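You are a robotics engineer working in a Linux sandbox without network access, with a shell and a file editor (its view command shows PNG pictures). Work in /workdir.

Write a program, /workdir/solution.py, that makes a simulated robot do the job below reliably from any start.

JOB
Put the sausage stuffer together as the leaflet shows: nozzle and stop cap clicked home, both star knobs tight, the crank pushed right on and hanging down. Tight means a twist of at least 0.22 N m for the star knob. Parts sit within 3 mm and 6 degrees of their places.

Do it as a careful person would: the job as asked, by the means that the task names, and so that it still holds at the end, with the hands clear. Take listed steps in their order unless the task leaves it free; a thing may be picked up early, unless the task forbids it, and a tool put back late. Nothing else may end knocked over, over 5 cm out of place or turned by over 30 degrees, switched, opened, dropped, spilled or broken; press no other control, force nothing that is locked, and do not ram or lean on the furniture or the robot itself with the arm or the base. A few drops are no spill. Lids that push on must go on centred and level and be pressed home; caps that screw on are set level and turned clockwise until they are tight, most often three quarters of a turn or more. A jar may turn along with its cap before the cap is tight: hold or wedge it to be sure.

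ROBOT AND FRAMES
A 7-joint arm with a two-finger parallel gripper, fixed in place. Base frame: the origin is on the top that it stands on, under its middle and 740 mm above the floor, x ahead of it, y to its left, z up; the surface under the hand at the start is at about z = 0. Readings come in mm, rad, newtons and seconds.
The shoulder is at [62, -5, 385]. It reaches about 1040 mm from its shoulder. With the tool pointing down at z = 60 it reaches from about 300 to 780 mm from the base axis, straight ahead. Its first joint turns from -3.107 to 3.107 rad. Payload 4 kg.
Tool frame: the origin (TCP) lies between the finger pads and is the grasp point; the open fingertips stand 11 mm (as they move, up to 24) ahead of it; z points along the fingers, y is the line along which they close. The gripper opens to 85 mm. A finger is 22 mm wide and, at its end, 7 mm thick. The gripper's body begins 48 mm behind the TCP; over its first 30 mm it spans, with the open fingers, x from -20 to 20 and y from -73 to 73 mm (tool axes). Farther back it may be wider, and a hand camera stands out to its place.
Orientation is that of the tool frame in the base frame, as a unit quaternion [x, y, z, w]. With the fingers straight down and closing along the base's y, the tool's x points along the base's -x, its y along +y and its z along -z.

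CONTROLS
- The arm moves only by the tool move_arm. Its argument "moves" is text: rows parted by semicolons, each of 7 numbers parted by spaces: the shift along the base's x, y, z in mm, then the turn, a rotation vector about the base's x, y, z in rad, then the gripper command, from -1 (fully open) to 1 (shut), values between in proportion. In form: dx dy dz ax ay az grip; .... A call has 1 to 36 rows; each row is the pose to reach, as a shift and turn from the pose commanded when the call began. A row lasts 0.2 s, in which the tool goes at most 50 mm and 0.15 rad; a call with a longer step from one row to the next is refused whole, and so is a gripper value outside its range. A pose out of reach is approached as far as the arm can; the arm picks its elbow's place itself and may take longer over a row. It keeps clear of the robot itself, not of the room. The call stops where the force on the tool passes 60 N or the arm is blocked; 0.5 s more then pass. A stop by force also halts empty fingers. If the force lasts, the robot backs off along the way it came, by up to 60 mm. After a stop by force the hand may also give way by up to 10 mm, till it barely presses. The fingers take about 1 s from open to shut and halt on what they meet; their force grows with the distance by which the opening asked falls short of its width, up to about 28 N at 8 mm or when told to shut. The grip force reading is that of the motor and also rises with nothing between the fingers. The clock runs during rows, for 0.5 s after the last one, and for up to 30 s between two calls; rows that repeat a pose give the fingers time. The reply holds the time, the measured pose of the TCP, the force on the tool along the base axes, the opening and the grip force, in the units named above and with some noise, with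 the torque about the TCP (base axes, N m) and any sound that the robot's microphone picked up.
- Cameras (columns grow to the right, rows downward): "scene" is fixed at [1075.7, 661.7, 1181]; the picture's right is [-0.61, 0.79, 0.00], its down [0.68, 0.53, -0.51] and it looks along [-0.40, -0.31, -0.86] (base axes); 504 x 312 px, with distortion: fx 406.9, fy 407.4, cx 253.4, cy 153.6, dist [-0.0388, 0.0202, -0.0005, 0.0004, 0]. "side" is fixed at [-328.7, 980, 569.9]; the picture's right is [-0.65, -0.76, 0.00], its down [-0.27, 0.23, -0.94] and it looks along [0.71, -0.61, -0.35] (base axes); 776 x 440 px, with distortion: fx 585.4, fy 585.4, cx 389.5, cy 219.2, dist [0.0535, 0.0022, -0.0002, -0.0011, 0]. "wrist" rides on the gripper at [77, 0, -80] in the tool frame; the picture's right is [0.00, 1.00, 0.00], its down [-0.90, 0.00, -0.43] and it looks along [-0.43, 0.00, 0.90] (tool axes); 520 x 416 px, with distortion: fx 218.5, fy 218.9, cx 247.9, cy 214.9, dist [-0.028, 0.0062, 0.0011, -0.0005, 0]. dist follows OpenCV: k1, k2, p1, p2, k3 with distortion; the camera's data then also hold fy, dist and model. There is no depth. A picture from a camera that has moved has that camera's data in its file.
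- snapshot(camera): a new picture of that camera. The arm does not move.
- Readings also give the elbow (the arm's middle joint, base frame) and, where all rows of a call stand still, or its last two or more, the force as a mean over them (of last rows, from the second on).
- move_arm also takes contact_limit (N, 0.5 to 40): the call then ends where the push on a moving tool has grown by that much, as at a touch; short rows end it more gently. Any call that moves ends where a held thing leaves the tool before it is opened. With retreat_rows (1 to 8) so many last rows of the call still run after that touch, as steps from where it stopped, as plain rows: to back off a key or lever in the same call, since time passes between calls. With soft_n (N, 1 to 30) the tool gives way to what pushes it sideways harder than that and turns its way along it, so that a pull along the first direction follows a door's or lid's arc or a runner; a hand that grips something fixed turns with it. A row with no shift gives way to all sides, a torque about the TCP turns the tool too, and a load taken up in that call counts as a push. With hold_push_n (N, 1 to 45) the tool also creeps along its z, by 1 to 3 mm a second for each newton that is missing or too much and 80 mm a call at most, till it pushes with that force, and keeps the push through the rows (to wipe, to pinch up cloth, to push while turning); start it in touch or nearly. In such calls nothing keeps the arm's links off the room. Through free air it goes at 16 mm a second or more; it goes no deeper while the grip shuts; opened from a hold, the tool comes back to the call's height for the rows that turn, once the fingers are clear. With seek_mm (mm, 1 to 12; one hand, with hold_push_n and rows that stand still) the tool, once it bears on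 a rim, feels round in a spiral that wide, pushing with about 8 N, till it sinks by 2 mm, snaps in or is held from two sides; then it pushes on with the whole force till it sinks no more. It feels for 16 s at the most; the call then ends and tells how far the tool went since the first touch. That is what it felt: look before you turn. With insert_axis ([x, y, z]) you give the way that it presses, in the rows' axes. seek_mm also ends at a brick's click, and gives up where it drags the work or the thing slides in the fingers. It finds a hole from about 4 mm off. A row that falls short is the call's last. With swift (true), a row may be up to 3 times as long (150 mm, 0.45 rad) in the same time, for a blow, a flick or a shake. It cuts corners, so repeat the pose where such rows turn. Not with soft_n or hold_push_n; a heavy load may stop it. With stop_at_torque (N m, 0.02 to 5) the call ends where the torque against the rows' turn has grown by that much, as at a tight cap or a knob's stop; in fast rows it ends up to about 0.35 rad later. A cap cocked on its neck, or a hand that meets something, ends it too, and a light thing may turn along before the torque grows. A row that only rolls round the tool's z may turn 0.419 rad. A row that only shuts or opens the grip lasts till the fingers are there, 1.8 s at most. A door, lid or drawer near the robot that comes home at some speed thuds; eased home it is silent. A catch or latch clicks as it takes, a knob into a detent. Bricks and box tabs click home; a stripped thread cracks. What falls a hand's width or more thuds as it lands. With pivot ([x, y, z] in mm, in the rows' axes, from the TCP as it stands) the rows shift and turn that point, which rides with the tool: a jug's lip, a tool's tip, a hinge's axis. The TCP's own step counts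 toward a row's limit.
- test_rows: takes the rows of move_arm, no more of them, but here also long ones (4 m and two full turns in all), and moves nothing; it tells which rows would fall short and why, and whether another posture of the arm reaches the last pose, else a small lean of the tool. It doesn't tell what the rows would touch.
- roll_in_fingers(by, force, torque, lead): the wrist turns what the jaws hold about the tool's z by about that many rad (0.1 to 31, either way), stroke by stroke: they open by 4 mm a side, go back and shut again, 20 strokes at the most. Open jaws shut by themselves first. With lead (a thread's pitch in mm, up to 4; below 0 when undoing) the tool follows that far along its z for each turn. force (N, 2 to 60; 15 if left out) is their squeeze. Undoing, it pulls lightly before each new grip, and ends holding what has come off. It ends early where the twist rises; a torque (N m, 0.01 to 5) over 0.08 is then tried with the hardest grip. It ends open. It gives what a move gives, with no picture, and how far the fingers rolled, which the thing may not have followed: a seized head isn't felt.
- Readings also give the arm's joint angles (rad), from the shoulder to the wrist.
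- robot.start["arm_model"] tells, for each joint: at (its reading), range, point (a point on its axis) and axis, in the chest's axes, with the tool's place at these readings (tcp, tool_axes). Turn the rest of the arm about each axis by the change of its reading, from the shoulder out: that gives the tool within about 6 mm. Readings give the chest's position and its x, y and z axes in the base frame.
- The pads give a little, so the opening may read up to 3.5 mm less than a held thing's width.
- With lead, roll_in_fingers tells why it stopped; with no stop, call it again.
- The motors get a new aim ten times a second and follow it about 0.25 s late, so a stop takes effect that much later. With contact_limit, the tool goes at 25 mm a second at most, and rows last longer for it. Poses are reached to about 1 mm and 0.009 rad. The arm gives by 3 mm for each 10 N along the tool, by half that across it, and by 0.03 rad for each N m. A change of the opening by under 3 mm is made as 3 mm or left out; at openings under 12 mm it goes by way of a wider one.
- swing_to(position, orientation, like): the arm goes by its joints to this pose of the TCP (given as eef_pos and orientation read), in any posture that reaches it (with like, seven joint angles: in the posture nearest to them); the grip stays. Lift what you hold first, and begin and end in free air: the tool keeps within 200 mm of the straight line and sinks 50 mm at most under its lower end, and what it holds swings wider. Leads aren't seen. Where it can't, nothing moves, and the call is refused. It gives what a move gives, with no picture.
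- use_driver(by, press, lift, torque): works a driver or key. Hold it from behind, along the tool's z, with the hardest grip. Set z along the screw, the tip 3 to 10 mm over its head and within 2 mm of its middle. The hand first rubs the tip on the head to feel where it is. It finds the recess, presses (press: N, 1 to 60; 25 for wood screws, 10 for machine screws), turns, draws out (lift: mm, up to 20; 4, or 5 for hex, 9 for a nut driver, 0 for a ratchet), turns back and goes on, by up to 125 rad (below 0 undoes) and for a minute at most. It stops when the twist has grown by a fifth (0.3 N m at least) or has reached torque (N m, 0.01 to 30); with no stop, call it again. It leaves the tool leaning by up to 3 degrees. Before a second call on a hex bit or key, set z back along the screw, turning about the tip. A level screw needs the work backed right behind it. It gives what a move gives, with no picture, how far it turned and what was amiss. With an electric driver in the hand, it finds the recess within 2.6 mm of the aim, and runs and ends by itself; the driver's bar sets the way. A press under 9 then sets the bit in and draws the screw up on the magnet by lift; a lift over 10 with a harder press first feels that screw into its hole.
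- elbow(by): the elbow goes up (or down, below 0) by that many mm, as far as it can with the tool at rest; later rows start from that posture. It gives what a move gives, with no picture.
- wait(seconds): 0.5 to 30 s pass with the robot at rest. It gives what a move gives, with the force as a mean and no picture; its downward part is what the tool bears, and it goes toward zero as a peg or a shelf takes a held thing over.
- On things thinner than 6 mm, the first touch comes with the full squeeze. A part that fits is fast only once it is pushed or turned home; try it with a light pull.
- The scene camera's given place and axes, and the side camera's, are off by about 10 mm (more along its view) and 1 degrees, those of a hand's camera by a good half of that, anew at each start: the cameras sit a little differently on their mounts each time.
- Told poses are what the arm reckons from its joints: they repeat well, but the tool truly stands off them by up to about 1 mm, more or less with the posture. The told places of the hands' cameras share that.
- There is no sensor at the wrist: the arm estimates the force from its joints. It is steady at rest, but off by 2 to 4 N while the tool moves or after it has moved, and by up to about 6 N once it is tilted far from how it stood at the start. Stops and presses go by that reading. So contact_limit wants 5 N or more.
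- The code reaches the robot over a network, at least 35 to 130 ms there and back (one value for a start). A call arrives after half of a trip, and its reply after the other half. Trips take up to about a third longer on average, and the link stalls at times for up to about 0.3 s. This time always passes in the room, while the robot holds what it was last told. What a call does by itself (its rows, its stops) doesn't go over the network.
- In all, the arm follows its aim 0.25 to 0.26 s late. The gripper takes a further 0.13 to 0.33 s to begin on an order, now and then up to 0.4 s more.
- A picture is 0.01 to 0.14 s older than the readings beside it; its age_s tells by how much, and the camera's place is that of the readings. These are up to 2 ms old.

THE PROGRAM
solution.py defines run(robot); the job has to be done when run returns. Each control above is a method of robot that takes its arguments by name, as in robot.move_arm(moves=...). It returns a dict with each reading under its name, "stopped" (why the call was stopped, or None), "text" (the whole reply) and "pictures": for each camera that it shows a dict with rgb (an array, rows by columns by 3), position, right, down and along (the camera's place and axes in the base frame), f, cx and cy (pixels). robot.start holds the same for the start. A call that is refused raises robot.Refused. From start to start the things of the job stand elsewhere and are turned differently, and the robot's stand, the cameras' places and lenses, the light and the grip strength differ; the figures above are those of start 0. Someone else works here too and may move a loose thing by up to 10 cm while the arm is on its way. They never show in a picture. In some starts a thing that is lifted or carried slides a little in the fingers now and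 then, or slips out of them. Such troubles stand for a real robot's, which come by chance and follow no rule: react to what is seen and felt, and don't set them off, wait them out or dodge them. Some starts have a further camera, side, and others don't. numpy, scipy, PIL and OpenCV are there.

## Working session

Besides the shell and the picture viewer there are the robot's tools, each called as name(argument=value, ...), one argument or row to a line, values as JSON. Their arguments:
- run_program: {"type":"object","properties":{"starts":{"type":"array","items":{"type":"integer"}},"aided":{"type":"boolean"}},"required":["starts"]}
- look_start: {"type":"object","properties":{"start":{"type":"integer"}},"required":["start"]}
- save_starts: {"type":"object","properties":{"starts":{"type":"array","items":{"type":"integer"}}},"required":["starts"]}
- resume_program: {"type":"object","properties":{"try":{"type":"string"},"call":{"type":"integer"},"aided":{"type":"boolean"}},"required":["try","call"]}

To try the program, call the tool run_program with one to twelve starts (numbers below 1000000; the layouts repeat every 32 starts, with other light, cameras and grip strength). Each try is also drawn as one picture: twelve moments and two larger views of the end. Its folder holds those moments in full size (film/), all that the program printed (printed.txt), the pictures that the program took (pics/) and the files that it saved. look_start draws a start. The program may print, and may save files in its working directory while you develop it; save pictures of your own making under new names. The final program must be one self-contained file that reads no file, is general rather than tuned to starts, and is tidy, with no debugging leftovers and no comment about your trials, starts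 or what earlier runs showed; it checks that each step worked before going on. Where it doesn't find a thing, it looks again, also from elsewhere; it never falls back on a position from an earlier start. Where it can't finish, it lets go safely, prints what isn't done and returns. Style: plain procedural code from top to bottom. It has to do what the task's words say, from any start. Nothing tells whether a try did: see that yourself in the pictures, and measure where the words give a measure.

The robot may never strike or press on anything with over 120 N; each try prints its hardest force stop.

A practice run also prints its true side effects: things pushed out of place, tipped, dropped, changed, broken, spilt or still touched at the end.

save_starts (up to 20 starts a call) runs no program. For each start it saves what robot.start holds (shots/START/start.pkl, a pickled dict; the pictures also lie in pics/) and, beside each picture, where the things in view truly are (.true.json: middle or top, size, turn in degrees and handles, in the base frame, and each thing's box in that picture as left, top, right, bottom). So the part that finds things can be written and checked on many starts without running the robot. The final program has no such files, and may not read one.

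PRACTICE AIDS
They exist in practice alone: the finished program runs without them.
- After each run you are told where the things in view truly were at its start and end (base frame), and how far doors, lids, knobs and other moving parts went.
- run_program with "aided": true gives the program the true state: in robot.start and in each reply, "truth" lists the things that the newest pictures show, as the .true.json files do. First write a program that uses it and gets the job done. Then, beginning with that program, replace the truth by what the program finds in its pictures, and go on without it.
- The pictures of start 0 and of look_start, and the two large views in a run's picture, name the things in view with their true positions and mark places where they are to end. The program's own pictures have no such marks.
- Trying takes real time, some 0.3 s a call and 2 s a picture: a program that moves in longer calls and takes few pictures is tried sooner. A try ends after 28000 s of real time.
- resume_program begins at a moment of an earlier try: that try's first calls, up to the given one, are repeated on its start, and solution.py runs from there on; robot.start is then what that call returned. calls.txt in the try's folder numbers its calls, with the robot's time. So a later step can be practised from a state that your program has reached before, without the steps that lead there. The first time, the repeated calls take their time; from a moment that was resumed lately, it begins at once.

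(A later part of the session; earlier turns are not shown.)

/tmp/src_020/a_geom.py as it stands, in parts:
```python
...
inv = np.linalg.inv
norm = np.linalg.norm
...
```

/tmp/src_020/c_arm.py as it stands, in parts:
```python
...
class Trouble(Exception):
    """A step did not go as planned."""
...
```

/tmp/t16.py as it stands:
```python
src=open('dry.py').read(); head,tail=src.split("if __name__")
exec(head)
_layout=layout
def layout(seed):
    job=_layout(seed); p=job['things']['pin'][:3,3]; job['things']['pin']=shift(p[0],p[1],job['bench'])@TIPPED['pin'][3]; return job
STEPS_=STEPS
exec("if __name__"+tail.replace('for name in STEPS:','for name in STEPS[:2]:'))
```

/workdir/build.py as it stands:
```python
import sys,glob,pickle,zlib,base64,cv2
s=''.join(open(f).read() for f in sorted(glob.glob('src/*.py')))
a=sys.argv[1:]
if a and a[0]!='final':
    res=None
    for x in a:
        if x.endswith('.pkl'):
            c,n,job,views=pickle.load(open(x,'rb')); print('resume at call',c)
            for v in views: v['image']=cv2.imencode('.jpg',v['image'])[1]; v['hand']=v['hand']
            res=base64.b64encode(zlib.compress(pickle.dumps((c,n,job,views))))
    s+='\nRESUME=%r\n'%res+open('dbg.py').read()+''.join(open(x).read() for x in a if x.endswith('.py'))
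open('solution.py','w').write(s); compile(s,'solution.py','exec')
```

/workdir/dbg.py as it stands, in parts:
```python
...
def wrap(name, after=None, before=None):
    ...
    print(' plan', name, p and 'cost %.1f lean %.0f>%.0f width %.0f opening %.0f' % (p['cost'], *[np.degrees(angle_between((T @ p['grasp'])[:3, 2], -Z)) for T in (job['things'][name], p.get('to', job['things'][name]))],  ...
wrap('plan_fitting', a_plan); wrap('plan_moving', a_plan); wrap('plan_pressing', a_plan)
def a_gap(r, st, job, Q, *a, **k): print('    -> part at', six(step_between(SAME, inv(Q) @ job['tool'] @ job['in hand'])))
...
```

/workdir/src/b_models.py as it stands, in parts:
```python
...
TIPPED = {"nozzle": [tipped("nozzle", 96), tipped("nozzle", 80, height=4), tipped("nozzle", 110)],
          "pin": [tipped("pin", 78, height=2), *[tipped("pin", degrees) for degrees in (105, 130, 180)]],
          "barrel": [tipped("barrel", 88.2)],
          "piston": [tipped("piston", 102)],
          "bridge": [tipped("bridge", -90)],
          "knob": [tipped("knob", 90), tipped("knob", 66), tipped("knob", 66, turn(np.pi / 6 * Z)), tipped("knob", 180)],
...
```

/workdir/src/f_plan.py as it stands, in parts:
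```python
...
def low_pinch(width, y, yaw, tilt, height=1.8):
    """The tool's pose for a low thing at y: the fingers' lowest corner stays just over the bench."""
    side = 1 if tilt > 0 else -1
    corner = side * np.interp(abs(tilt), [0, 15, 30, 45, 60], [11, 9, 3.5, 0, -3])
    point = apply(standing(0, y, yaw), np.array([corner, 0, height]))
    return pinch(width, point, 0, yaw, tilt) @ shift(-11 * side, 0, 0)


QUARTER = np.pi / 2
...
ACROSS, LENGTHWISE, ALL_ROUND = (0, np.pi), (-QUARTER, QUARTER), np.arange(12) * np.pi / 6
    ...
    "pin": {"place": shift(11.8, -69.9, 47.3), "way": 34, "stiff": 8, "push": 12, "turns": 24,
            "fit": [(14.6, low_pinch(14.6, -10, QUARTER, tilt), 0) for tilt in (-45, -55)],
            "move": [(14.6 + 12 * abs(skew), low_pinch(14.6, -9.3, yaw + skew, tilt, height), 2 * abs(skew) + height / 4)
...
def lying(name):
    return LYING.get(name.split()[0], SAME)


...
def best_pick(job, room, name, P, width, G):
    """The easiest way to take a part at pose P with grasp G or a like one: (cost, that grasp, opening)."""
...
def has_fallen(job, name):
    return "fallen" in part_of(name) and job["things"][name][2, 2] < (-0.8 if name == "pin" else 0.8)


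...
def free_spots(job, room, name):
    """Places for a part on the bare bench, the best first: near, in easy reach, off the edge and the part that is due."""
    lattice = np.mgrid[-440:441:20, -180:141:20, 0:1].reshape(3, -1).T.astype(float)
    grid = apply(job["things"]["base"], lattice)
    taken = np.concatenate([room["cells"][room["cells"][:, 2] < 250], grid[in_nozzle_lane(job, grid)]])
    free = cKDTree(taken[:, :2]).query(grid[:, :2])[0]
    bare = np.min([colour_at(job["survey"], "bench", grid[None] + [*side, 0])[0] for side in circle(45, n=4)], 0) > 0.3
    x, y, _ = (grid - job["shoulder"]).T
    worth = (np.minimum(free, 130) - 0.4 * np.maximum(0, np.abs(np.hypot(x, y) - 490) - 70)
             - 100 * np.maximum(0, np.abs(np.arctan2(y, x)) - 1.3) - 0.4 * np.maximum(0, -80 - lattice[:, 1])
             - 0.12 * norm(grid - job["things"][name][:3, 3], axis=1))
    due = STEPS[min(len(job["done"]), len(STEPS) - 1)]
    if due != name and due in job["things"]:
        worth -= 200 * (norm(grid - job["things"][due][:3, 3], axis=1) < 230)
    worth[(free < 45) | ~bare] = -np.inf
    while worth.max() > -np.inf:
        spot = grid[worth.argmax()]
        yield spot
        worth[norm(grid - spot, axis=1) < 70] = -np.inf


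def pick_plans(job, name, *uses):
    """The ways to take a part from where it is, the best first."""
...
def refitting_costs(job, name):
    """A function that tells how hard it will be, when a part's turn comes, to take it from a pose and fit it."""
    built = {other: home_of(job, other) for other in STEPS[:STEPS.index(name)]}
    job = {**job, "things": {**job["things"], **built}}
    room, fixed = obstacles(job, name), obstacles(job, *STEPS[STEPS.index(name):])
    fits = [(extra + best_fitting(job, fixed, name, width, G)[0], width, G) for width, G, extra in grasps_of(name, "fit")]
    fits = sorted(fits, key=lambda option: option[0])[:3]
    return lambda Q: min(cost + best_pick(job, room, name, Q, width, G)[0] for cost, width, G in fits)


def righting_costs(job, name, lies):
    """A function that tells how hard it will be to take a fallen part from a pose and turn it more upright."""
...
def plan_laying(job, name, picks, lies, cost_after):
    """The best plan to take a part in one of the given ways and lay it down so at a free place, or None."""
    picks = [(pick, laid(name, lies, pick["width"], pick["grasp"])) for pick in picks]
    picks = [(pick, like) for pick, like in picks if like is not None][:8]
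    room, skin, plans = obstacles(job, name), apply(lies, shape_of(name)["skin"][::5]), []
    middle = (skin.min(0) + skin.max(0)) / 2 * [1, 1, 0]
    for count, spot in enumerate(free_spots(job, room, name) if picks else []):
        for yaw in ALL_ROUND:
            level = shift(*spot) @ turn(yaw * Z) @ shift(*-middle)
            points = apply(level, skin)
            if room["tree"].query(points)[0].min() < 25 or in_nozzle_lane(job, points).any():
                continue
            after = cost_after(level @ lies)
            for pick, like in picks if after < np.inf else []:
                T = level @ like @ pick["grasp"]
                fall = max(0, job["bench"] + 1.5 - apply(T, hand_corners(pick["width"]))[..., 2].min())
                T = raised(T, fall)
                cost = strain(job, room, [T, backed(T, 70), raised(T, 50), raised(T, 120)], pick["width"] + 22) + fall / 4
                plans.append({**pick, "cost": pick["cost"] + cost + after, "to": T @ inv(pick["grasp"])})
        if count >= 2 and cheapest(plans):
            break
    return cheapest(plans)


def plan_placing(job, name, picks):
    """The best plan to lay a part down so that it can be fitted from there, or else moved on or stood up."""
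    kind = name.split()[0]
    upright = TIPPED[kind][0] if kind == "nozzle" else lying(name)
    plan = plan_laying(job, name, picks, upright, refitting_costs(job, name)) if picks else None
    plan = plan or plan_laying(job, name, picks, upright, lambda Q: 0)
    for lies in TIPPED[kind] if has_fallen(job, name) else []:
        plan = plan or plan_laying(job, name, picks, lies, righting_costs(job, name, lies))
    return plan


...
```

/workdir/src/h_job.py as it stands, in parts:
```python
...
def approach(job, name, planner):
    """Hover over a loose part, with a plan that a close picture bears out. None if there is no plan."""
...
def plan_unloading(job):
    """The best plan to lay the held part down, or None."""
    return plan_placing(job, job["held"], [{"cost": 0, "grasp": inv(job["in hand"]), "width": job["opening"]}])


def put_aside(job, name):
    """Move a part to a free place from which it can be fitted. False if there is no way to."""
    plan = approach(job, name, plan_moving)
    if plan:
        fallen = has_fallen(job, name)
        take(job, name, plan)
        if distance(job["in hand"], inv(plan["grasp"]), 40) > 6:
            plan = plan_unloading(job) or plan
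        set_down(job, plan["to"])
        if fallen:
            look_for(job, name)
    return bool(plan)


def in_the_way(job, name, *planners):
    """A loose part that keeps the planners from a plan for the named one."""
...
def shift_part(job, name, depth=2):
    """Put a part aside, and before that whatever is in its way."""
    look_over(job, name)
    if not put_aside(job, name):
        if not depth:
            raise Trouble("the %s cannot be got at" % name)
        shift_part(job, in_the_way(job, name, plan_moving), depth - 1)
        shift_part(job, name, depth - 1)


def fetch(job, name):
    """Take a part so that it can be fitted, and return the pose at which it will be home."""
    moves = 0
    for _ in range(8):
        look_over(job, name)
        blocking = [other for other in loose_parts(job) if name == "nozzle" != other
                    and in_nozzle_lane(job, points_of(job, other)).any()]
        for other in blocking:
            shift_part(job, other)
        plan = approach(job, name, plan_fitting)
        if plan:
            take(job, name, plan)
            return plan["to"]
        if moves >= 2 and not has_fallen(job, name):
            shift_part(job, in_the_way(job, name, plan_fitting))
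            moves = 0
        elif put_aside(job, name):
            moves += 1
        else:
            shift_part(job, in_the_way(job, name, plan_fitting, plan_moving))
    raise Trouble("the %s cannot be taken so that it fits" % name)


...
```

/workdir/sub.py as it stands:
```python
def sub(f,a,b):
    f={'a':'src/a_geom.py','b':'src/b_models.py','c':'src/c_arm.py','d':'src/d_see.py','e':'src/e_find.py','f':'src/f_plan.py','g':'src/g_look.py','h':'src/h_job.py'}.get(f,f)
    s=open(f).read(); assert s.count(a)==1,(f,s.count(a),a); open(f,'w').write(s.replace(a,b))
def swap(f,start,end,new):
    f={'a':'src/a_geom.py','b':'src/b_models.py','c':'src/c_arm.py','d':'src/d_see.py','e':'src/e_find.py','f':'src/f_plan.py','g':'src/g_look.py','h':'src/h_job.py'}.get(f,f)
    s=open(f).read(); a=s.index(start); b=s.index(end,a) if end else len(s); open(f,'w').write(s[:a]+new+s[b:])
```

```bash
cd /workdir; export OMP_NUM_THREADS=1; python3 - <<'E'
from sub import *
swap('f','def plan_placing',None,'''def resting(name):
    """How a part is best laid on the bare bench."""
    return TIPPED[name][0] if name == "nozzle" else lying(name)


def plan_placing(job, name, picks):
    """The best plan to lay a part down so that it can be fitted from there, or else stood up from there."""
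    plan = plan_laying(job, name, picks, resting(name), refitting_costs(job, name)) if picks else None
    for lies in TIPPED[name.split()[0]] if has_fallen(job, name) else []:
        plan = plan or plan_laying(job, name, picks, lies, righting_costs(job, name, lies))
    return plan


def plan_moving(job, name):
    return plan_placing(job, name, pick_plans(job, name, "fit", "move"))


def plan_clearing(job, name):
    """The best plan to move a part to any free place."""
    return plan_laying(job, name, pick_plans(job, name, "fit", "move"), resting(name), lambda Q: 0)
''')
sub('f','worth[norm(grid - spot, axis=1) < 70]','worth[norm(grid - spot, axis=1) < 55]')
sub('f','''        for yaw in ALL_ROUND:
            level''','''        for yaw in ALL_ROUND + count % 2 * np.pi / 12:
            level''')
sub('f','if count >= 2 and','if count >= 3 and')
sub('f','''"fit": [(14.6, low_pinch(14.6, -10, QUARTER, tilt), 0) for tilt in (-45, -55)],''',
'''"fit": [(14.6, low_pinch(14.6, -10, -np.sign(tilt) * QUARTER, tilt), 0.5 * (tilt > -45))
                    for tilt in (-55, -45, -35, -25, 25, 35)],''')
sub('f','fits = sorted(fits, key=lambda option: option[0])[:3]','fits = sorted((option for option in fits if option[0] < np.inf), key=lambda option: option[0])[:6]')
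sub('f','return lambda Q: min(cost + best_pick(job, room, name, Q, width, G)[0] for cost, width, G in fits)','return lambda Q: min((cost + best_pick(job, room, name, Q, width, G)[0] for cost, width, G in fits), default=np.inf)')
sub('h','''    return plan_placing(job, job["held"], [{"cost": 0, "grasp": inv(job["in hand"]), "width": job["opening"]}])
''','''    name, picks = job["held"], [{"cost": 0, "grasp": inv(job["in hand"]), "width": job["opening"]}]
    return plan_placing(job, name, picks) or plan_laying(job, name, picks, resting(name), lambda Q: 0)
''')
sub('h','''def put_aside(job, name):
    """Move a part to a free place from which it can be fitted. False if there is no way to."""
    plan = approach(job, name, plan_moving)''','''def put_aside(job, name, planner):
    """Move a part to the free place that the planner finds. False if it finds none."""
    plan = approach(job, name, planner)''')
sub('h','''    if not put_aside(job, name):
        if not depth:
            raise Trouble("the %s cannot be got at" % name)
        shift_part(job, in_the_way(job, name, plan_moving), depth - 1)''','''    if not any(put_aside(job, name, planner) for planner in (plan_moving, plan_clearing)):
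        if not depth:
            raise Trouble("the %s cannot be got at" % name)
        shift_part(job, in_the_way(job, name, plan_clearing, plan_moving), depth - 1)''')
swap('h','        if moves >= 2 and','    raise Trouble("the %s cannot be taken so','''        planners = [plan_moving, plan_clearing][:max(2 - moves, int(has_fallen(job, name)))]
        if any(put_aside(job, name, planner) for planner in planners):
            moves += 1
        else:
            shift_part(job, in_the_way(job, name, plan_fitting, *planners))
            moves = 0
''')
sub('dbg.py',"wrap('plan_pressing', a_plan)","wrap('plan_pressing', a_plan); wrap('plan_clearing', a_plan)")
E
(timeout 570 sh -c 'python3 /tmp/t16.py 2 13; python3 dry.py 13 0 1 2 3 4 5' > /tmp/d1.txt & timeout 570 python3 dry.py 6 7 8 9 10 11 15 > /tmp/d2.txt; wait); cat /tmp/d1.txt /tmp/d2.txt | cut -c1-250
```

```text
2 ok noz24 (pin35>130) (pin25>90) pin25 29s
13 ok (cap12>0) noz24 (pin35>130) (pin12>90) pin25 45s
13 ok (cap12>0) noz24 (pin28>90) pin25 bar7 pis12 bri0 kno0 (kno24>0) kno0 cap0 (cra24>0) cra60 51s
0 ok noz15 (pin30>90) pin35 bar7 pis12 bri24 (kno24>0) kno0 (kno12>0) kno0 (cap24>0) cap0 (cra24>0) cra60 44s
1 ok (pin15>90) noz24 (pin0>90) pin25 bar7 pis12 bri0 kno0 kno0 cap0 (cra12>0) cra60 43s
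2 ok noz24 pin35 bar14 pis0 bri0 kno0 (kno12>0) kno0 cap12 cra45 25s
3 ok noz0 pin25 bar7 pis12 bri0 (kno12>0) kno0 (kno12>0) kno0 cap12 (cra24>0) cra55 35s
4 ok noz0 (pin28>90) pin35 bar7 pis12 bri0 kno0 kno0 cap12 (cra36>0) cra50 27s
5 ok (bri0>0) noz15 (bar7>0) (pin15>90) pin35 bar7 pis36 bri0 (kno36>0) kno0 (kno24>0) kno0 cap12 (cra24>0) cra45 83s
6 ok noz12 (pin28>90) pin45 bar14 pis12 bri12 kno0 kno0 cap12 (cra24>0) cra50 31s
7 ok (cap0>0) noz0 (pin28>90) pin45 bar7 pis12 bri12 kno0 (kno12>0) kno0 cap0 (cra12>0) cra55 41s
8 ok (bar7>0) noz12 (pin0>90) pin35 bar7 pis12 (bri24>0) bri12 kno0 kno0 cap12 (cra48>0) cra60 45s
9 ok (pin0>90) noz15 pin45 bar7 pis24 bri0 kno0 (kno24>0) kno0 cap12 (cra30>0) cra60 29s
10 ok (pin0>90) noz24 pin25 bar7 pis24 (bri24>0) bri0 kno0 kno0 cap12 (cra12>0) cra45 28s
11 ok (cap12>0) noz15 (pis12>0) (pin28>90) pin45 bar7 pis0 (bri36>0) bri24 (kno24>0) kno0 (kno24>0) kno0 cap12 (cra24>0) cra60 86s
15 ok (cap12>0) noz24 (pin15>90) pin35 bar7 pis12 bri0 kno0 (kno24>0) kno0 cap12 (cra24>0) cra55 52s
```

```bash
cd /workdir; python3 build.py debug; rm -rf /tmp/src_021; cp -r src /tmp/src_021
```

```text
(no output)
```

run_program(
  starts=[96,97,98,99,100,101,104,105,106,107,109,111],
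  aided=true,
)

```text
start 96: the program ran to its end; ended at 1518 s after 676 calls; force stops 0; side effects: none; picture: runs/021_start96/film.png
truly, at the start (base frame, mm): locking pin middle [836.0, 199.0, 8.0], turned 61.0 degrees; stuffer barrel middle [616.0, 103.0, 50.0], turned -4.0 degrees; stuffer piston middle [707.0, 231.0, 89.0], turned 49.0 degrees; gearbox bridge middle [378.0, 113.0, 22.0], turned -2.0 degrees; stuffer crank middle [233.0, 163.0, 29.0], turned 116.0 degrees; stuffer nozzle middle [369.0, 378.0, 26.0], turned -76.0 degrees; star knob middle [341.0, 214.0, 15.0], turned -101.0 degrees; star knob middle [354.0, 287.0, 15.0], turned 116.0 degrees; round stop cap middle [808.0, 268.0, 14.0], turned -2.0 degrees; leaflet middle [556.0, -83.0, 133.0], turned 176.0 degrees
truly, at the end (base frame, mm): locking pin middle [518.0, 289.0, 41.0], turned 79.0 degrees; stuffer barrel middle [530.0, 220.0, 102.0], turned 8.0 degrees; stuffer piston middle [530.0, 220.0, 141.0], turned 94.0 degrees; gearbox bridge middle [531.0, 247.0, 174.0], turned 180.0 degrees; stuffer crank middle [518.0, 298.0, 147.0], turned 180.0 degrees; stuffer nozzle middle [530.0, 337.0, 27.0], turned -1.0 degrees; star knob middle [464.0, 220.0, 175.0], turned -164.0 degrees; star knob middle [596.0, 220.0, 175.0], turned -34.0 degrees; round stop cap middle [530.0, 220.0, 234.0], turned 42.0 degrees; pin block middle [700.0, 370.0, 20.0], turned 180.0 degrees
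done: ['crank'] troubles 0 [] sim 1518 s
calls 676 pictures 78 real 2071 s

start 97: the program ran to its end; ended at 1609 s after 787 calls; force stops 0; side effects: none; picture: runs/021_start97/film.png
truly, at the start (base frame, mm): locking pin middle [435.0, -335.0, 8.0], turned -93.0 degrees; stuffer barrel middle [307.0, -145.0, 50.0], turned 120.0 degrees; stuffer piston middle [145.0, -368.0, 89.0], turned 35.0 degrees; gearbox bridge middle [651.0, -134.0, 22.0], turned -102.0 degrees; stuffer crank middle [783.0, -167.0, 29.0], turned -166.0 degrees; stuffer nozzle middle [797.0, -306.0, 26.0], turned 70.0 degrees; star knob middle [550.0, -398.0, 15.0], turned 126.0 degrees; star knob middle [643.0, -367.0, 15.0], turned -87.0 degrees; round stop cap middle [388.0, -403.0, 14.0], turned 169.0 degrees; pin block middle [300.0, -370.0, 20.0], turned 0.0 degrees
truly, at the end (base frame, mm): locking pin middle [482.0, -290.0, 41.0], turned 69.0 degrees; stuffer barrel middle [469.0, -221.0, 102.0], turned 156.0 degrees; stuffer piston middle [469.0, -221.0, 141.0], turned 90.0 degrees; gearbox bridge middle [469.0, -247.0, 174.0], turned 0.0 degrees; stuffer crank middle [481.0, -298.0, 147.0], turned 0.0 degrees; stuffer nozzle middle [469.0, -337.0, 27.0], turned -2.0 degrees; star knob middle [404.0, -220.0, 175.0], turned 64.0 degrees; star knob middle [536.0, -220.0, 175.0], turned -73.0 degrees; round stop cap middle [469.0, -221.0, 234.0], turned -161.0 degrees; pin block middle [300.0, -370.0, 20.0], turned 0.0 degrees
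done: ['crank'] troubles 2 ['the pin slipped', 'the barrel slipped'] sim 1609 s
calls 787 pictures 95 real 2203 s

start 98: the program ran to its end; ended at 2251 s after 1222 calls; force stops 0; side effects: none; picture: runs/021_start98/film.png
truly, at the start (base frame, mm): locking pin middle [164.0, -205.0, 8.0], turned 16.0 degrees; stuffer barrel middle [323.0, -51.0, 50.0], turned 137.0 degrees; stuffer piston middle [609.0, -282.0, 89.0], turned 124.0 degrees; gearbox bridge middle [731.0, -51.0, 22.0], turned -6.0 degrees; stuffer crank middle [874.0, 50.0, 29.0], turned 118.0 degrees; stuffer nozzle middle [758.0, -293.0, 26.0], turned 99.0 degrees; star knob middle [711.0, -170.0, 15.0], turned -4.0 degrees; star knob middle [776.0, -173.0, 15.0], turned 52.0 degrees; round stop cap middle [236.0, -292.0, 14.0], turned 29.0 degrees; pin block middle [350.0, -270.0, 20.0], turned 0.0 degrees
truly, at the end (base frame, mm): locking pin middle [532.0, -189.0, 41.0], turned 176.0 degrees; stuffer barrel middle [520.0, -121.0, 102.0], turned 77.0 degrees; stuffer piston middle [520.0, -120.0, 141.0], turned 29.0 degrees; gearbox bridge middle [520.0, -148.0, 174.0], turned 0.0 degrees; stuffer crank middle [532.0, -199.0, 147.0], turned 1.0 degrees; stuffer nozzle middle [519.0, -238.0, 25.0], turned 10.0 degrees; star knob middle [586.0, -120.0, 175.0], turned 16.0 degrees; star knob middle [454.0, -120.0, 175.0], turned 12.0 degrees; round stop cap middle [520.0, -120.0, 234.0], turned 74.0 degrees; pin block middle [350.0, -270.0, 20.0], turned 0.0 degrees; leaflet middle [566.0, 163.0, 133.0], turned -5.0 degrees
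done: ['crank'] troubles 5 ['the piston slipped', 'the piston does not stay put'] sim 2251 s
calls 1222 pictures 158 real 2903 s

start 99: the program ran to its end; ended at 1871 s after 962 calls; force stops 0; side effects: none; picture: runs/021_start99/film.png
truly, at the start (base frame, mm): locking pin middle [205.0, -220.0, 8.0], turned 35.0 degrees; stuffer barrel middle [118.0, -359.0, 50.0], turned 24.0 degrees; stuffer piston middle [371.0, -120.0, 89.0], turned -140.0 degrees; gearbox bridge middle [566.0, -117.0, 22.0], turned -17.0 degrees; stuffer crank middle [797.0, -317.0, 29.0], turned -170.0 degrees; stuffer nozzle middle [660.0, -305.0, 26.0], turned 98.0 degrees; star knob middle [596.0, -226.0, 15.0], turned 136.0 degrees; star knob middle [788.0, -133.0, 15.0], turned 17.0 degrees; round stop cap middle [317.0, -293.0, 14.0], turned -147.0 degrees; pin block middle [300.0, -370.0, 20.0], turned 0.0 degrees; nozzle rest middle [657.0, -305.0, 13.0], turned 8.0 degrees
truly, at the end (base frame, mm): locking pin middle [482.0, -289.0, 41.0], turned 156.0 degrees; stuffer barrel middle [470.0, -220.0, 102.0], turned -7.0 degrees; stuffer piston middle [470.0, -221.0, 141.0], turned -154.0 degrees; gearbox bridge middle [470.0, -248.0, 174.0], turned 0.0 degrees; stuffer crank middle [481.0, -299.0, 147.0], turned 0.0 degrees; stuffer nozzle middle [470.0, -337.0, 27.0], turned -1.0 degrees; star knob middle [404.0, -220.0, 175.0], turned 48.0 degrees; star knob middle [536.0, -220.0, 175.0], turned 158.0 degrees; round stop cap middle [470.0, -221.0, 234.0], turned -102.0 degrees; nozzle rest middle [657.0, -305.0, 13.0], turned 8.0 degrees; pin block middle [300.0, -370.0, 20.0], turned 0.0 degrees
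done: ['crank'] troubles 2 ['the bridge slipped', 'the knob 1 slipped'] sim 1870 s
calls 962 pictures 121 real 2515 s

start 100: the program ran to its end; ended at 1604 s after 720 calls; force stops 1, the hardest at 77 N; side effects: none; picture: runs/021_start100/film.png
truly, at the start (base frame, mm): locking pin middle [315.0, -71.0, 8.0], turned -145.0 degrees; stuffer barrel middle [484.0, 316.0, 50.0], turned -138.0 degrees; stuffer piston middle [340.0, -196.0, 89.0], turned 88.0 degrees; gearbox bridge middle [636.0, 382.0, 22.0], turned 35.0 degrees; stuffer crank middle [759.0, 481.0, 29.0], turned 39.0 degrees; stuffer nozzle middle [730.0, 159.0, 26.0], turned 142.0 degrees; star knob middle [624.0, 209.0, 15.0], turned -143.0 degrees; star knob middle [712.0, 295.0, 15.0], turned -75.0 degrees; round stop cap middle [392.0, 27.0, 14.0], turned -71.0 degrees; nozzle rest middle [728.0, 156.0, 13.0], turned 51.0 degrees; pin block middle [474.0, -49.0, 20.0], turned 45.0 degrees; leaflet middle [246.0, 385.0, 133.0], turned 50.0 degrees
truly, at the end (base frame, mm): locking pin middle [546.0, 136.0, 41.0], turned -150.0 degrees; stuffer barrel middle [488.0, 177.0, 102.0], turned -153.0 degrees; stuffer piston middle [488.0, 177.0, 141.0], turned 149.0 degrees; gearbox bridge middle [507.0, 157.0, 174.0], turned 45.0 degrees; stuffer crank middle [551.0, 130.0, 147.0], turned 46.0 degrees; stuffer nozzle middle [570.0, 95.0, 27.0], turned 47.0 degrees; star knob middle [535.0, 224.0, 175.0], turned -75.0 degrees; star knob middle [441.0, 130.0, 175.0], turned 170.0 degrees; round stop cap middle [488.0, 177.0, 234.0], turned -46.0 degrees; nozzle rest middle [728.0, 157.0, 13.0], turned 51.0 degrees; pin block middle [474.0, -49.0, 20.0],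 turned 45.0 degrees
done: ['crank'] troubles 1 ['the arm did not get through'] sim 1604 s
calls 720 pictures 85 real 2349 s

start 101: the program ran to its end; ended at 1550 s after 718 calls; force stops 0; side effects: none; picture: runs/021_start101/film.png
truly, at the start (base frame, mm): locking pin middle [592.0, 148.0, 9.0], turned -59.0 degrees; stuffer barrel middle [613.0, 48.0, 50.0], turned -76.0 degrees; stuffer piston middle [872.0, 262.0, 89.0], turned 20.0 degrees; gearbox bridge middle [507.0, 352.0, 22.0], turned 134.0 degrees; stuffer crank middle [39.0, 265.0, 29.0], turned 150.0 degrees; stuffer nozzle middle [292.0, 327.0, 26.0], turned -68.0 degrees; star knob middle [341.0, 127.0, 15.0], turned 99.0 degrees; star knob middle [258.0, 126.0, 15.0], turned -14.0 degrees; round stop cap middle [717.0, 320.0, 14.0], turned -85.0 degrees; leaflet middle [442.0, -143.0, 133.0], turned -179.0 degrees
truly, at the end (base frame, mm): locking pin middle [468.0, 240.0, 41.0], turned 17.0 degrees; stuffer barrel middle [481.0, 171.0, 102.0], turned -31.0 degrees; stuffer piston middle [481.0, 171.0, 141.0], turned -25.0 degrees; gearbox bridge middle [480.0, 198.0, 174.0], turned -180.0 degrees; stuffer crank middle [469.0, 248.0, 147.0], turned 180.0 degrees; stuffer nozzle middle [480.0, 287.0, 27.0], turned -177.0 degrees; star knob middle [546.0, 170.0, 175.0], turned -155.0 degrees; star knob middle [414.0, 170.0, 175.0], turned 3.0 degrees; round stop cap middle [481.0, 171.0, 234.0], turned -116.0 degrees; pin block middle [650.0, 320.0, 20.0], turned 180.0 degrees
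done: ['crank'] troubles 0 [] sim 1550 s
calls 718 pictures 84 real 2120 s

start 104: the program ran to its end; ended at 1379 s after 639 calls; force stops 0; side effects: none; picture: runs/021_start104/film.png
truly, at the start (base frame, mm): locking pin middle [598.0, -342.0, 8.0], turned 37.0 degrees; stuffer barrel middle [470.0, -378.0, 50.0], turned -142.0 degrees; stuffer piston middle [239.0, -247.0, 89.0], turned 173.0 degrees; gearbox bridge middle [852.0, -79.0, 22.0], turned 148.0 degrees; stuffer crank middle [867.0, -286.0, 29.0], turned 130.0 degrees; stuffer nozzle middle [680.0, -421.0, 26.0], turned 83.0 degrees; star knob middle [674.0, -331.0, 15.0], turned 157.0 degrees; star knob middle [665.0, -189.0, 15.0], turned 11.0 degrees; round stop cap middle [344.0, -291.0, 14.0], turned 170.0 degrees; pin block middle [350.0, -370.0, 20.0], turned 0.0 degrees
truly, at the end (base frame, mm): locking pin middle [531.0, -290.0, 41.0], turned 165.0 degrees; stuffer barrel middle [520.0, -220.0, 102.0], turned -23.0 degrees; stuffer piston middle [520.0, -220.0, 141.0], turned -170.0 degrees; gearbox bridge middle [519.0, -248.0, 174.0], turned 0.0 degrees; stuffer crank middle [532.0, -298.0, 147.0], turned 0.0 degrees; stuffer nozzle middle [520.0, -337.0, 27.0], turned 177.0 degrees; star knob middle [454.0, -220.0, 175.0], turned 64.0 degrees; star knob middle [586.0, -220.0, 175.0], turned 72.0 degrees; round stop cap middle [520.0, -220.0, 234.0], turned -160.0 degrees; nozzle rest middle [677.0, -420.0, 13.0], turned -7.0 degrees; pin block middle [350.0, -370.0, 20.0], turned 0.0 degrees
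done: ['crank'] troubles 0 [] sim 1379 s
calls 639 pictures 74 real 1913 s

start 105: the program ran to its end; ended at 1405 s after 663 calls; force stops 0; side effects: none; picture: runs/021_start105/film.png
truly, at the start (base frame, mm): locking pin middle [513.0, -343.0, 8.0], turned 115.0 degrees; stuffer barrel middle [310.0, -182.0, 50.0], turned -27.0 degrees; stuffer piston middle [87.0, -240.0, 89.0], turned 0.0 degrees; gearbox bridge middle [549.0, -72.0, 22.0], turned 6.0 degrees; stuffer crank middle [896.0, -254.0, 29.0], turned 84.0 degrees; stuffer nozzle middle [672.0, -350.0, 26.0], turned 102.0 degrees; star knob middle [753.0, -60.0, 15.0], turned 180.0 degrees; star knob middle [873.0, -192.0, 15.0], turned 168.0 degrees; round stop cap middle [210.0, -258.0, 14.0], turned -106.0 degrees; pin block middle [350.0, -320.0, 20.0], turned 0.0 degrees
truly, at the end (base frame, mm): locking pin middle [531.0, -239.0, 41.0], turned -156.0 degrees; stuffer barrel middle [520.0, -170.0, 102.0], turned 78.0 degrees; stuffer piston middle [520.0, -171.0, 141.0], turned 135.0 degrees; gearbox bridge middle [519.0, -197.0, 174.0], turned 0.0 degrees; stuffer crank middle [531.0, -248.0, 147.0], turned 0.0 degrees; stuffer nozzle middle [520.0, -287.0, 27.0], turned 0.0 degrees; star knob middle [586.0, -170.0, 175.0], turned -148.0 degrees; star knob middle [454.0, -170.0, 175.0], turned 43.0 degrees; round stop cap middle [520.0, -171.0, 234.0], turned -46.0 degrees; nozzle rest middle [669.0, -350.0, 13.0], turned 11.0 degrees; pin block middle [350.0, -320.0, 20.0], turned 0.0 degrees
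done: ['crank'] troubles 0 [] sim 1405 s
calls 663 pictures 75 real 1952 s

start 106: the program ran to its end; ended at 1366 s after 618 calls; force stops 0; side effects: none; picture: runs/021_start106/film.png
truly, at the start (base frame, mm): locking pin middle [554.0, -325.0, 8.0], turned 131.0 degrees; stuffer barrel middle [325.0, -160.0, 50.0], turned 84.0 degrees; stuffer piston middle [112.0, -260.0, 89.0], turned -47.0 degrees; gearbox bridge middle [850.0, 70.0, 22.0], turned -162.0 degrees; stuffer crank middle [802.0, -131.0, 29.0], turned -23.0 degrees; stuffer nozzle middle [795.0, -357.0, 26.0], turned 90.0 degrees; star knob middle [653.0, -278.0, 15.0], turned 30.0 degrees; star knob middle [729.0, -207.0, 15.0], turned 129.0 degrees; round stop cap middle [256.0, -336.0, 14.0], turned 158.0 degrees; pin block middle [350.0, -320.0, 20.0], turned 0.0 degrees
truly, at the end (base frame, mm): locking pin middle [532.0, -240.0, 41.0], turned 100.0 degrees; stuffer barrel middle [520.0, -170.0, 102.0], turned -172.0 degrees; stuffer piston middle [519.0, -170.0, 141.0], turned 76.0 degrees; gearbox bridge middle [519.0, -197.0, 174.0], turned 0.0 degrees; stuffer crank middle [531.0, -248.0, 147.0], turned 0.0 degrees; stuffer nozzle middle [520.0, -287.0, 27.0], turned -2.0 degrees; star knob middle [454.0, -170.0, 175.0], turned -19.0 degrees; star knob middle [586.0, -170.0, 175.0], turned 136.0 degrees; round stop cap middle [519.0, -170.0, 234.0], turned -158.0 degrees; pin block middle [350.0, -320.0, 20.0], turned 0.0 degrees
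done: ['crank'] troubles 0 [] sim 1365 s
calls 618 pictures 71 real 1935 s

start 107: the program ran to its end; ended at 2083 s after 987 calls; force stops 0; side effects: none; picture: runs/021_start107/film.png
truly, at the start (base frame, mm): locking pin middle [789.0, -307.0, 8.0], turned -37.0 degrees; stuffer barrel middle [545.0, -374.0, 50.0], turned -117.0 degrees; stuffer piston middle [687.0, -305.0, 89.0], turned 131.0 degrees; gearbox bridge middle [207.0, -73.0, 22.0], turned 140.0 degrees; stuffer crank middle [317.0, 186.0, 29.0], turned 129.0 degrees; stuffer nozzle middle [458.0, 27.0, 26.0], turned -169.0 degrees; star knob middle [369.0, -103.0, 15.0], turned 104.0 degrees; star knob middle [313.0, -50.0, 15.0], turned 32.0 degrees; round stop cap middle [583.0, -95.0, 14.0], turned -36.0 degrees; leaflet middle [405.0, -485.0, 133.0], turned 135.0 degrees
truly, at the end (base frame, mm): locking pin middle [571.0, -161.0, 41.0], turned -24.0 degrees; stuffer barrel middle [531.0, -219.0, 102.0], turned -118.0 degrees; stuffer piston middle [531.0, -219.0, 141.0], turned 9.0 degrees; gearbox bridge middle [550.0, -200.0, 174.0], turned 135.0 degrees; stuffer crank middle [577.0, -156.0, 147.0], turned 135.0 degrees; stuffer nozzle middle [613.0, -136.0, 27.0], turned -45.0 degrees; star knob middle [577.0, -266.0, 175.0], turned -36.0 degrees; star knob middle [484.0, -172.0, 175.0], turned 23.0 degrees; round stop cap middle [531.0, -219.0, 234.0], turned -66.0 degrees; pin block middle [757.0, -233.0, 20.0], turned 135.0 degrees
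done: ['crank'] troubles 3 ['the nozzle slipped', 'the pin slipped', 'the fingers did not close on the knob 1'] sim 2083 s
calls 987 pictures 117 real 2779 s

start 109: the program ran to its end; ended at 1394 s after 648 calls; force stops 0; side effects: none; picture: runs/021_start109/film.png
truly, at the start (base frame, mm): locking pin middle [197.0, -248.0, 8.0], turned -114.0 degrees; stuffer barrel middle [225.0, -351.0, 50.0], turned -62.0 degrees; stuffer piston middle [426.0, -110.0, 89.0], turned 5.0 degrees; gearbox bridge middle [694.0, -131.0, 22.0], turned 59.0 degrees; stuffer crank middle [915.0, -90.0, 29.0], turned -96.0 degrees; stuffer nozzle middle [796.0, -388.0, 26.0], turned 75.0 degrees; star knob middle [639.0, -336.0, 15.0], turned 74.0 degrees; star knob middle [855.0, -239.0, 15.0], turned 77.0 degrees; round stop cap middle [489.0, -377.0, 14.0], turned 157.0 degrees; pin block middle [350.0, -370.0, 20.0], turned 0.0 degrees
truly, at the end (base frame, mm): locking pin middle [532.0, -289.0, 41.0], turned 144.0 degrees; stuffer barrel middle [519.0, -220.0, 102.0], turned -92.0 degrees; stuffer piston middle [519.0, -220.0, 141.0], turned -14.0 degrees; gearbox bridge middle [519.0, -247.0, 174.0], turned 0.0 degrees; stuffer crank middle [532.0, -298.0, 147.0], turned 0.0 degrees; stuffer nozzle middle [520.0, -337.0, 28.0], turned -3.0 degrees; star knob middle [454.0, -220.0, 175.0], turned -12.0 degrees; star knob middle [586.0, -220.0, 175.0], turned 119.0 degrees; round stop cap middle [519.0, -220.0, 234.0], turned -159.0 degrees; pin block middle [350.0, -370.0, 20.0], turned 0.0 degrees
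done: ['crank'] troubles 0 [] sim 1394 s
calls 648 pictures 76 real 1961 s

start 111: the program ran to its end; ended at 1544 s after 720 calls; force stops 0; side effects: none; picture: runs/021_start111/film.png
truly, at the start (base frame, mm): locking pin middle [256.0, -383.0, 8.0], turned -97.0 degrees; stuffer barrel middle [148.0, -307.0, 50.0], turned 58.0 degrees; stuffer piston middle [293.0, -234.0, 89.0], turned -46.0 degrees; gearbox bridge middle [663.0, -97.0, 22.0], turned -179.0 degrees; stuffer crank middle [833.0, -91.0, 29.0], turned 1.0 degrees; stuffer nozzle middle [820.0, -341.0, 26.0], turned 77.0 degrees; star knob middle [678.0, -228.0, 15.0], turned 32.0 degrees; star knob middle [817.0, -254.0, 15.0], turned 21.0 degrees; round stop cap middle [464.0, -353.0, 14.0], turned 5.0 degrees; leaflet middle [428.0, 83.0, 133.0], turned -2.0 degrees
truly, at the end (base frame, mm): locking pin middle [532.0, -290.0, 41.0], turned 94.0 degrees; stuffer barrel middle [520.0, -220.0, 102.0], turned -153.0 degrees; stuffer piston middle [520.0, -220.0, 141.0], turned -28.0 degrees; gearbox bridge middle [519.0, -248.0, 174.0], turned 0.0 degrees; stuffer crank middle [532.0, -298.0, 147.0], turned 0.0 degrees; stuffer nozzle middle [520.0, -337.0, 27.0], turned 0.0 degrees; star knob middle [454.0, -220.0, 175.0], turned -14.0 degrees; star knob middle [586.0, -220.0, 175.0], turned -42.0 degrees; round stop cap middle [520.0, -220.0, 234.0], turned -25.0 degrees; pin block middle [350.0, -370.0, 20.0], turned 0.0 degrees
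done: ['crank'] troubles 1 ['the fingers did not close on the bridge'] sim 1544 s
calls 720 pictures 83 real 2154 s
```

```bash
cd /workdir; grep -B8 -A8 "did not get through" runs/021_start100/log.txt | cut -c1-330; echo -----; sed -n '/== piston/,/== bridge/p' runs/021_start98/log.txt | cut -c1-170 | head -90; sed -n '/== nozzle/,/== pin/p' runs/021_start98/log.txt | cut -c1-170
```

```text
== pin (call 101, 378 s real)
 plan pin None 
 plan pin cost 6.3 lean 28>28 width 22 opening 44 to tip 90
  approach pin pic 15 ok sup 0.47 col 0.97 [-1.5 0.4 -0.1 | -0.0 -0.0 -1.7] w=44.0
  look_in_hand pin pic 16 BAD sup 0.10 col 0.90 [0.5 0.1 0.1 | 0.1 1.7 0.3] w=20.1
  look_in_hand pin pic 16 ok sup 0.25 col 0.88 [-1.4 -0.6 -2.5 | 5.2 20.1 6.0] w=20.1
   #126 move_arm {} t=257 F=[-1.7 -1.2 -0.6] M=[-0.14, -0.28, -0.18] w=20.1 stops so far: 1, the hardest at 77 N / stopped in row 10: the force on the tool passed its limit at 77 N (the readings are from after the stop); the commanded pose is now the measured one
   #127 move_arm {} t=259 F=[-0.5 -1.9  2.2] M=[-0.19, -0.17, -0.13] w=20.1 stops so far: 1, the hardest at 77 N
Trouble: the arm did not get through
   #128 wait {} t=262 F=[-0.6 -1.5  2.7] M=[-0.27, -0.18, -0.06] w=20.1 stops so far: 1, the hardest at 77 N
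   #129 move_arm {'contact_limit': 6} t=297 F=[ 2.4 -1.   0.3] M=[-0.21, 0.11, 0.14] w=20.1 stops so far: 1, the hardest at 77 N / stopped in row 12: TOUCH
   #130 move_arm {} t=298 F=[ 0.8 -0.1  2.6] M=[-0.46, -0.03, 0.03] w=38.8 stops so far: 1, the hardest at 77 N
   #131 wait {} t=299 F=[ 0.8 -0.1  2.5] M=[-0.46, -0.04, 0.04] w=38.8 stops so far: 1, the hardest at 77 N
   #132 move_arm {} t=301 F=[-0.7  0.7  1.6] M=[-0.25, -0.19, -0.22] w=38.8 stops so far: 1, the hardest at 77 N
== pin (call 132, 648 s real)
   #133 move_arm {} t=303 F=[-0.7 -0.5  2.1] M=[-0.26, -0.29, -0.25] w=38.8 stops so far: 1, the hardest at 77 N
   #134 move_arm {} t=304 F=[-0.3 -1.6  1.7] M=[0.07, -0.22, -0.29] w=38.8 stops so far: 1, the hardest at 77 N
-----
== piston (call 180, 528 s real)
 plan piston cost 0.1 lean 0>0 width 14 opening 36 to tip 0
  approach piston pic 25 ok sup 0.56 col 0.83 [-0.7 0.6 0.4 | 0.1 -0.1 0.9] w=35.2
  look_in_hand piston pic 26 ok sup 0.50 col 0.81 [0.4 0.2 -1.1 | 0.0 -0.1 -0.0] w=14.0
   #201 move_arm {} t=325 F=[-0.3  0.  -0.2] M=[-0.19, -0.03, 0.06] w=0.0 stopped in row 8: the held thing left the tool; the commanded pose is now the measured one
Trouble: the piston slipped
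  sightings piston pic 29 ['0.49 [  85. -164.   39.] tip 0', '0.11 [ 54. -67.  33.] tip 100']
  sightings piston pic 32 ['0.50 [  85. -164.   39.] tip 0', '0.10 [ 30. -43.  32.] tip 103', '0.08 [108. -31.  32.] tip 100']
== piston (call 241, 632 s real)
 plan piston cost 0.1 lean 0>0 width 14 opening 36 to tip 0
  approach piston pic 34 ok sup 0.55 col 0.82 [-0.4 0.1 0.4 | -0.1 -0.0 1.1] w=36.0
  look_in_hand piston pic 35 ok sup 0.51 col 0.80 [0.4 0.1 -1.6 | -0.0 -0.1 0.1] w=14.0
   #262 move_arm {} t=409 F=[ 0.7 -0.2  1.6] M=[-0.03, 0.07, 0.06] w=0.0 stopped in row 7: the held thing left the tool; the commanded pose is now the measured one
Trouble: the piston slipped
  sightings piston pic 38 ['0.38 [  -7. -132.   39.] tip 105', '0.20 [   6. -133.   39.] tip 12', '0.15 [  -2. -142.   38.] tip 7']
  sightings piston pic 41 ['0.41 [  -7. -133.   40.] tip 105', '0.16 [   2. -143.   40.] tip 5', '0.13 [  6. -95.  32.] tip 100']
== piston (call 302, 741 s real)
 plan piston None 
 plan piston cost 2.2 lean 36>17 width 14 opening 36 to tip 102
  approach piston pic 43 ok sup 0.41 col 0.38 [1.0 -0.2 0.6 | -0.0 -0.1 -0.2] w=36.0
  look_in_hand piston pic 44 BAD sup 0.29 col 0.00 [0.4 -0.0 -0.2 | -0.0 -4.1 0.4] w=13.7
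  look_in_hand piston pic 44 BAD sup 0.30 col 0.00 [-1.4 -0.2 -1.7 | -0.4 -4.5 0.5] w=13.7
  look_in_hand piston pic 45 BAD sup 0.24 col 0.21 [-0.1 -0.3 0.6 | 0.2 -1.3 0.1] w=13.7
  look_in_hand piston pic 45 BAD sup 0.35 col 0.21 [-14.3 -2.7 4.9 | -0.2 -9.1 1.0] w=13.7
   #335 move_arm {'contact_limit': 6} t=523 F=[ 1.4 -1.   1. ] M=[0.22, 0.16, 0.07] w=13.7 stopped in row 5: TOUCH
  sightings piston pic 48 ['0.37 [-250.   29.   34.] tip 103', '0.18 [-15. 197.  31.] tip 103', '0.17 [-67.  21.  35.] tip 3']
  sightings piston pic 51 ['0.36 [-250.   29.   34.] tip 103', '0.10 [-258.   48.   38.] tip 8', '0.08 [-278.   29.   40.] tip 2']
 plan piston None 
 plan piston cost 2.8 lean 62>48 width 14 opening 36 to tip 0
  approach piston pic 53 ok sup 0.38 col 0.72 [0.9 -1.1 0.6 | -0.0 -0.0 0.3] w=36.0
  look_in_hand piston pic 54 ok sup 0.39 col 0.77 [-0.3 0.8 -1.5 | -1.2 -0.1 -0.3] w=14.0
   #406 swing_to {} t=649 F=[ 0.9 -2.9  2.3] M=[0.15, -0.27, -0.26] w=0.0 heard: thud / stopped: the held thing left the tool; the commanded pose is now the measured one
Trouble: the piston slipped
  sightings piston pic 57 ['0.31 [-294.  227.   34.] tip 102', '0.21 [-353.  235.   37.] tip 84', '0.18 [-68. 222.  42.] tip 6']
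  sightings piston pic 60 ['0.36 [-293.  227.   35.] tip 103', '0.09 [-334.  239.   40.] tip 10', '0.08 [-341.  220.   38.] tip 6']
== piston (call 453, 1056 s real)
 plan piston None 
 plan piston cost 1.7 lean 35>34 width 14 opening 36 to tip 102
  approach piston pic 62 BAD sup 0.31 col 0.50 [-1.1 -0.2 0.6 | -0.0 -0.0 2.5] w=36.0
  sightings piston pic 65 ['0.37 [-293.  227.   35.] tip 102', '0.16 [ 38. 226.  29.] tip 99', '0.11 [-31. 228.  40.] tip 5']
  sightings piston pic 68 ['0.36 [-293.  227.   35.] tip 102', '0.09 [-143.  250.   41.] tip 7', '0.09 [-340.  246.   43.] tip 4']
 plan piston cost 1.7 lean 35>35 width 14 opening 36 to tip 102
  approach piston pic 69 BAD sup 0.30 col 0.50 [-1.2 0.4 0.9 | -0.0 -0.0 2.3] w=36.0
  sightings piston pic 72 ['0.37 [-293.  227.   35.] tip 102', '0.16 [ 40. 226.  27.] tip 101', '0.13 [-27. 230.  37.] tip 1']
  sightings piston pic 75 ['0.35 [-293.  226.   35.] tip 103', '0.10 [-144.  247.   37.] tip 8', '0.09 [-140.  236.   42.] tip 7']
 plan piston cost 1.7 lean 35>35 width 14 opening 36 to tip 102
  approach piston pic 76 BAD sup 0.30 col 0.50 [-1.7 0.6 0.5 | -0.0 -0.0 2.4] w=36.0
  sightings piston pic 79 ['0.37 [-293.  227.   34.] tip 102', '0.16 [ 44. 230.  32.] tip 104', '0.13 [-26. 230.  37.] tip 1']
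  sightings piston pic 82 ['0.35 [-293.  227.   35.] tip 103', '0.09 [-140.  236.   43.] tip 8', '0.08 [-336.  240.   42.] tip 6']
 plan piston cost 1.7 lean 35>34 width 14 opening 36 to tip 102
  approach piston pic 83 BAD sup 0.30 col 0.50 [-0.4 1.0 0.4 | -0.0 -0.0 1.3] w=36.0
  sightings piston pic 86 ['0.37 [-293.  227.   35.] tip 102', '0.16 [ 44. 229.  31.] tip 104', '0.12 [-29. 230.  38.] tip 1']
  sightings piston pic 89 ['0.35 [-293.  227.   35.] tip 102', '0.09 [-139.  236.   43.] tip 6', '0.09 [-340.  247.   43.] tip 5']
Trouble: the piston does not stay put
== piston (call 648, 1384 s real)
 plan piston None 
 plan piston cost 1.7 lean 35>35 width 14 opening 36 to tip 102
  approach piston pic 91 ok sup 0.32 col 0.52 [-1.1 -0.3 0.5 | -0.0 -0.0 2.5] w=36.0
  look_in_hand piston pic 92 BAD sup 0.26 col 0.52 [-1.3 -0.2 -0.5 | -0.0 -0.6 -0.4] w=14.0
  look_in_hand piston pic 92 ok sup 0.34 col 0.54 [12.3 -1.8 10.0 | 2.6 -27.9 0.9] w=14.0
  look_in_hand piston pic 93 BAD sup 0.29 col 0.48 [0.2 0.5 -0.6 | -0.9 0.2 0.6] w=14.0
  look_in_hand piston pic 93 ok sup 0.35 col 0.45 [-1.3 1.4 -3.6 | -2.9 9.7 -1.6] w=14.0
   #679 move_arm {'contact_limit': 6} t=1051 F=[ 0.7 -0.5 -1.4] M=[-0.16, 0.12, 0.09] w=14.0 stopped in row 3: TOUCH
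  sightings piston pic 96 ['0.39 [-83. 139.  35.] tip 102', '0.16 [218. 211.  33.] tip 3', '0.12 [103. 217.  38.] tip 9']
  sightings piston pic 99 ['0.41 [-83. 139.  35.] tip 102', '0.11 [-141.  242.   41.] tip 5', '0.10 [-162.  245.   33.] tip 3']
 plan piston None 
 plan piston cost 4.0 lean 45>57 width 14 opening 36 to tip 0
  approach piston pic 101 ok sup 0.32 col 0.72 [-3.8 -1.6 -0.2 | 0.0 -0.0 2.2] w=35.2
  look_in_hand piston pic 102 BAD sup 0.32 col 0.41 [-1.4 -0.6 -0.6 | 0.7 1.1 0.1] w=13.7
  look_in_hand piston pic 102 BAD sup 0.32 col 0.38 [0.9 -0.6 6.8 | 1.4 -4.4 -0.3] w=13.7
  look_in_hand piston pic 103 ok sup 0.44 col 0.65 [0.5 -0.4 -2.4 | 0.6 0.7 0.1] w=13.7
  sightings piston pic 106 ['0.50 [401.   2.  39.] tip 0', '0.18 [104.  42.  35.] tip 104', '0.15 [107.  60.  36.] tip 104']
  sightings piston pic 109 ['0.50 [401.   2.  40.] tip 0']
 plan piston cost 1.2 lean 36>36 width 14 opening 36 to tip 0
  approach piston pic 111 ok sup 0.67 col 0.87 [-0.5 -0.0 0.2 | -0.1 -0.3 -0.6] w=36.0
  look_in_hand piston pic 112 ok sup 0.66 col 0.82 [-0.1 -0.3 -1.3 | -0.0 -0.1 0.0] w=14.0
   #818 move_arm {} t=1276 F=[0.  1.  0.1] M=[-0.08, -0.01, -0.3] w=0.0 stopped in row 5: the held thing left the tool; the commanded pose is now the measured one
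Trouble: the piston slipped
  sightings piston pic 115 ['0.50 [401.   3.  39.] tip 0', '0.15 [105.  31.  36.] tip 103', '0.14 [210. 219.  36.] tip 100']
  sightings piston pic 118 ['0.50 [401.   3.  40.] tip 0']
== piston (call 858, 1805 s real)
 plan piston cost 1.1 lean 36>36 width 14 opening 36 to tip 0
  approach piston pic 120 ok sup 0.68 col 0.87 [-0.5 -0.2 0.2 | -0.1 -0.3 -0.6] w=36.0
  look_in_hand piston pic 121 ok sup 0.67 col 0.83 [1.3 -0.1 -1.2 | -0.1 -0.2 -0.1] w=13.7
  look_in_hand piston pic 122 ok sup 0.50 col 0.86 [0.0 -0.0 -0.1 | 0.1 -0.1 -0.0] w=13.7
  stuffer pic 122 sup 0.57 [0.1 0.7 0. ]
    -> part at [-0.5 0.6 8.7 | 0.1 0.0 0.1]
   #892 move_arm {'hold_push_n': 8} t=1386 F=[-0.5  2.7  5.8] M=[-0.37, 0.21, 0.05] w=13.7 
    -> part at [-0.6 0.9 1.6 | -0.0 0.0 0.0]
   #893 move_arm {'hold_push_n': 2} t=1389 F=[0.2 2.3 0. ] M=[-0.35, 0.26, -0.09] w=13.7 
== nozzle (call 60, 247 s real)
 plan nozzle cost 1.1 lean 24>24 width 20 opening 42 to tip 90
  approach nozzle pic 10 ok sup 0.54 col 0.71 [-1.8 0.1 0.3 | 0.0 -0.1 -0.2] w=42.4
  look_in_hand nozzle pic 11 ok sup 0.64 col 0.51 [0.6 0.1 0.1 | -0.2 -1.2 0.3] w=20.0
  travel #92 elbow [11.  38.3 -3. ] q=[-0.18, 1.02, 0.2, 1.73, 0.74, 0.37, -1.98] off [-0.1 -0.1 0.1 | -0.0 0.1 0.0]
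  look_in_hand nozzle pic 12 ok sup 0.72 col 0.68 [-0.9 -0.1 -0.4 | 0.1 0.2 -0.3] w=20.0
  stuffer pic 12 sup 0.00 [0. 0. 0.]
   #96 move_arm {'contact_limit': 8} t=171 F=[-0.9 -2.8  0.4] M=[0.12, -0.13, 0.04] w=20.0 stopped in row 11: TOUCH
    -> part at [-0.5 1.0 13.9 | -0.1 -0.1 0.1]
   #97 move_arm {'hold_push_n': 10} t=174 F=[-0.9 -9.5  1.9] M=[0.07, -0.15, -0.1] w=20.0 
    -> part at [-0.5 1.1 7.3 | -0.4 -0.2 0.0]
   #98 move_arm {'hold_push_n': 26} t=176 F=[  3.9 -26.5  -2.5] M=[-0.24, -0.1, 0.02] w=20.0 heard: snap
    -> part at [-0.8 0.8 -2.0 | -1.1 -0.9 0.1]
   #99 move_arm {'hold_push_n': 2} t=179 F=[-2.1 -2.1  3.4] M=[0.01, -0.14, 0.04] w=20.0 
    -> part at [-0.3 0.3 -1.9 | -0.1 0.0 -0.0]
  stuffer pic 13 sup 0.49 [-0.1  2.   0.1]
  look_at_seat nozzle pic 13 ok sup 0.60 col 0.87 [-0.1 0.3 -0.2 | -0.4 0.3 0.1] w=30.8
  SEAT nozzle gap -0.2 snapped
== pin (call 104, 372 s real)
```

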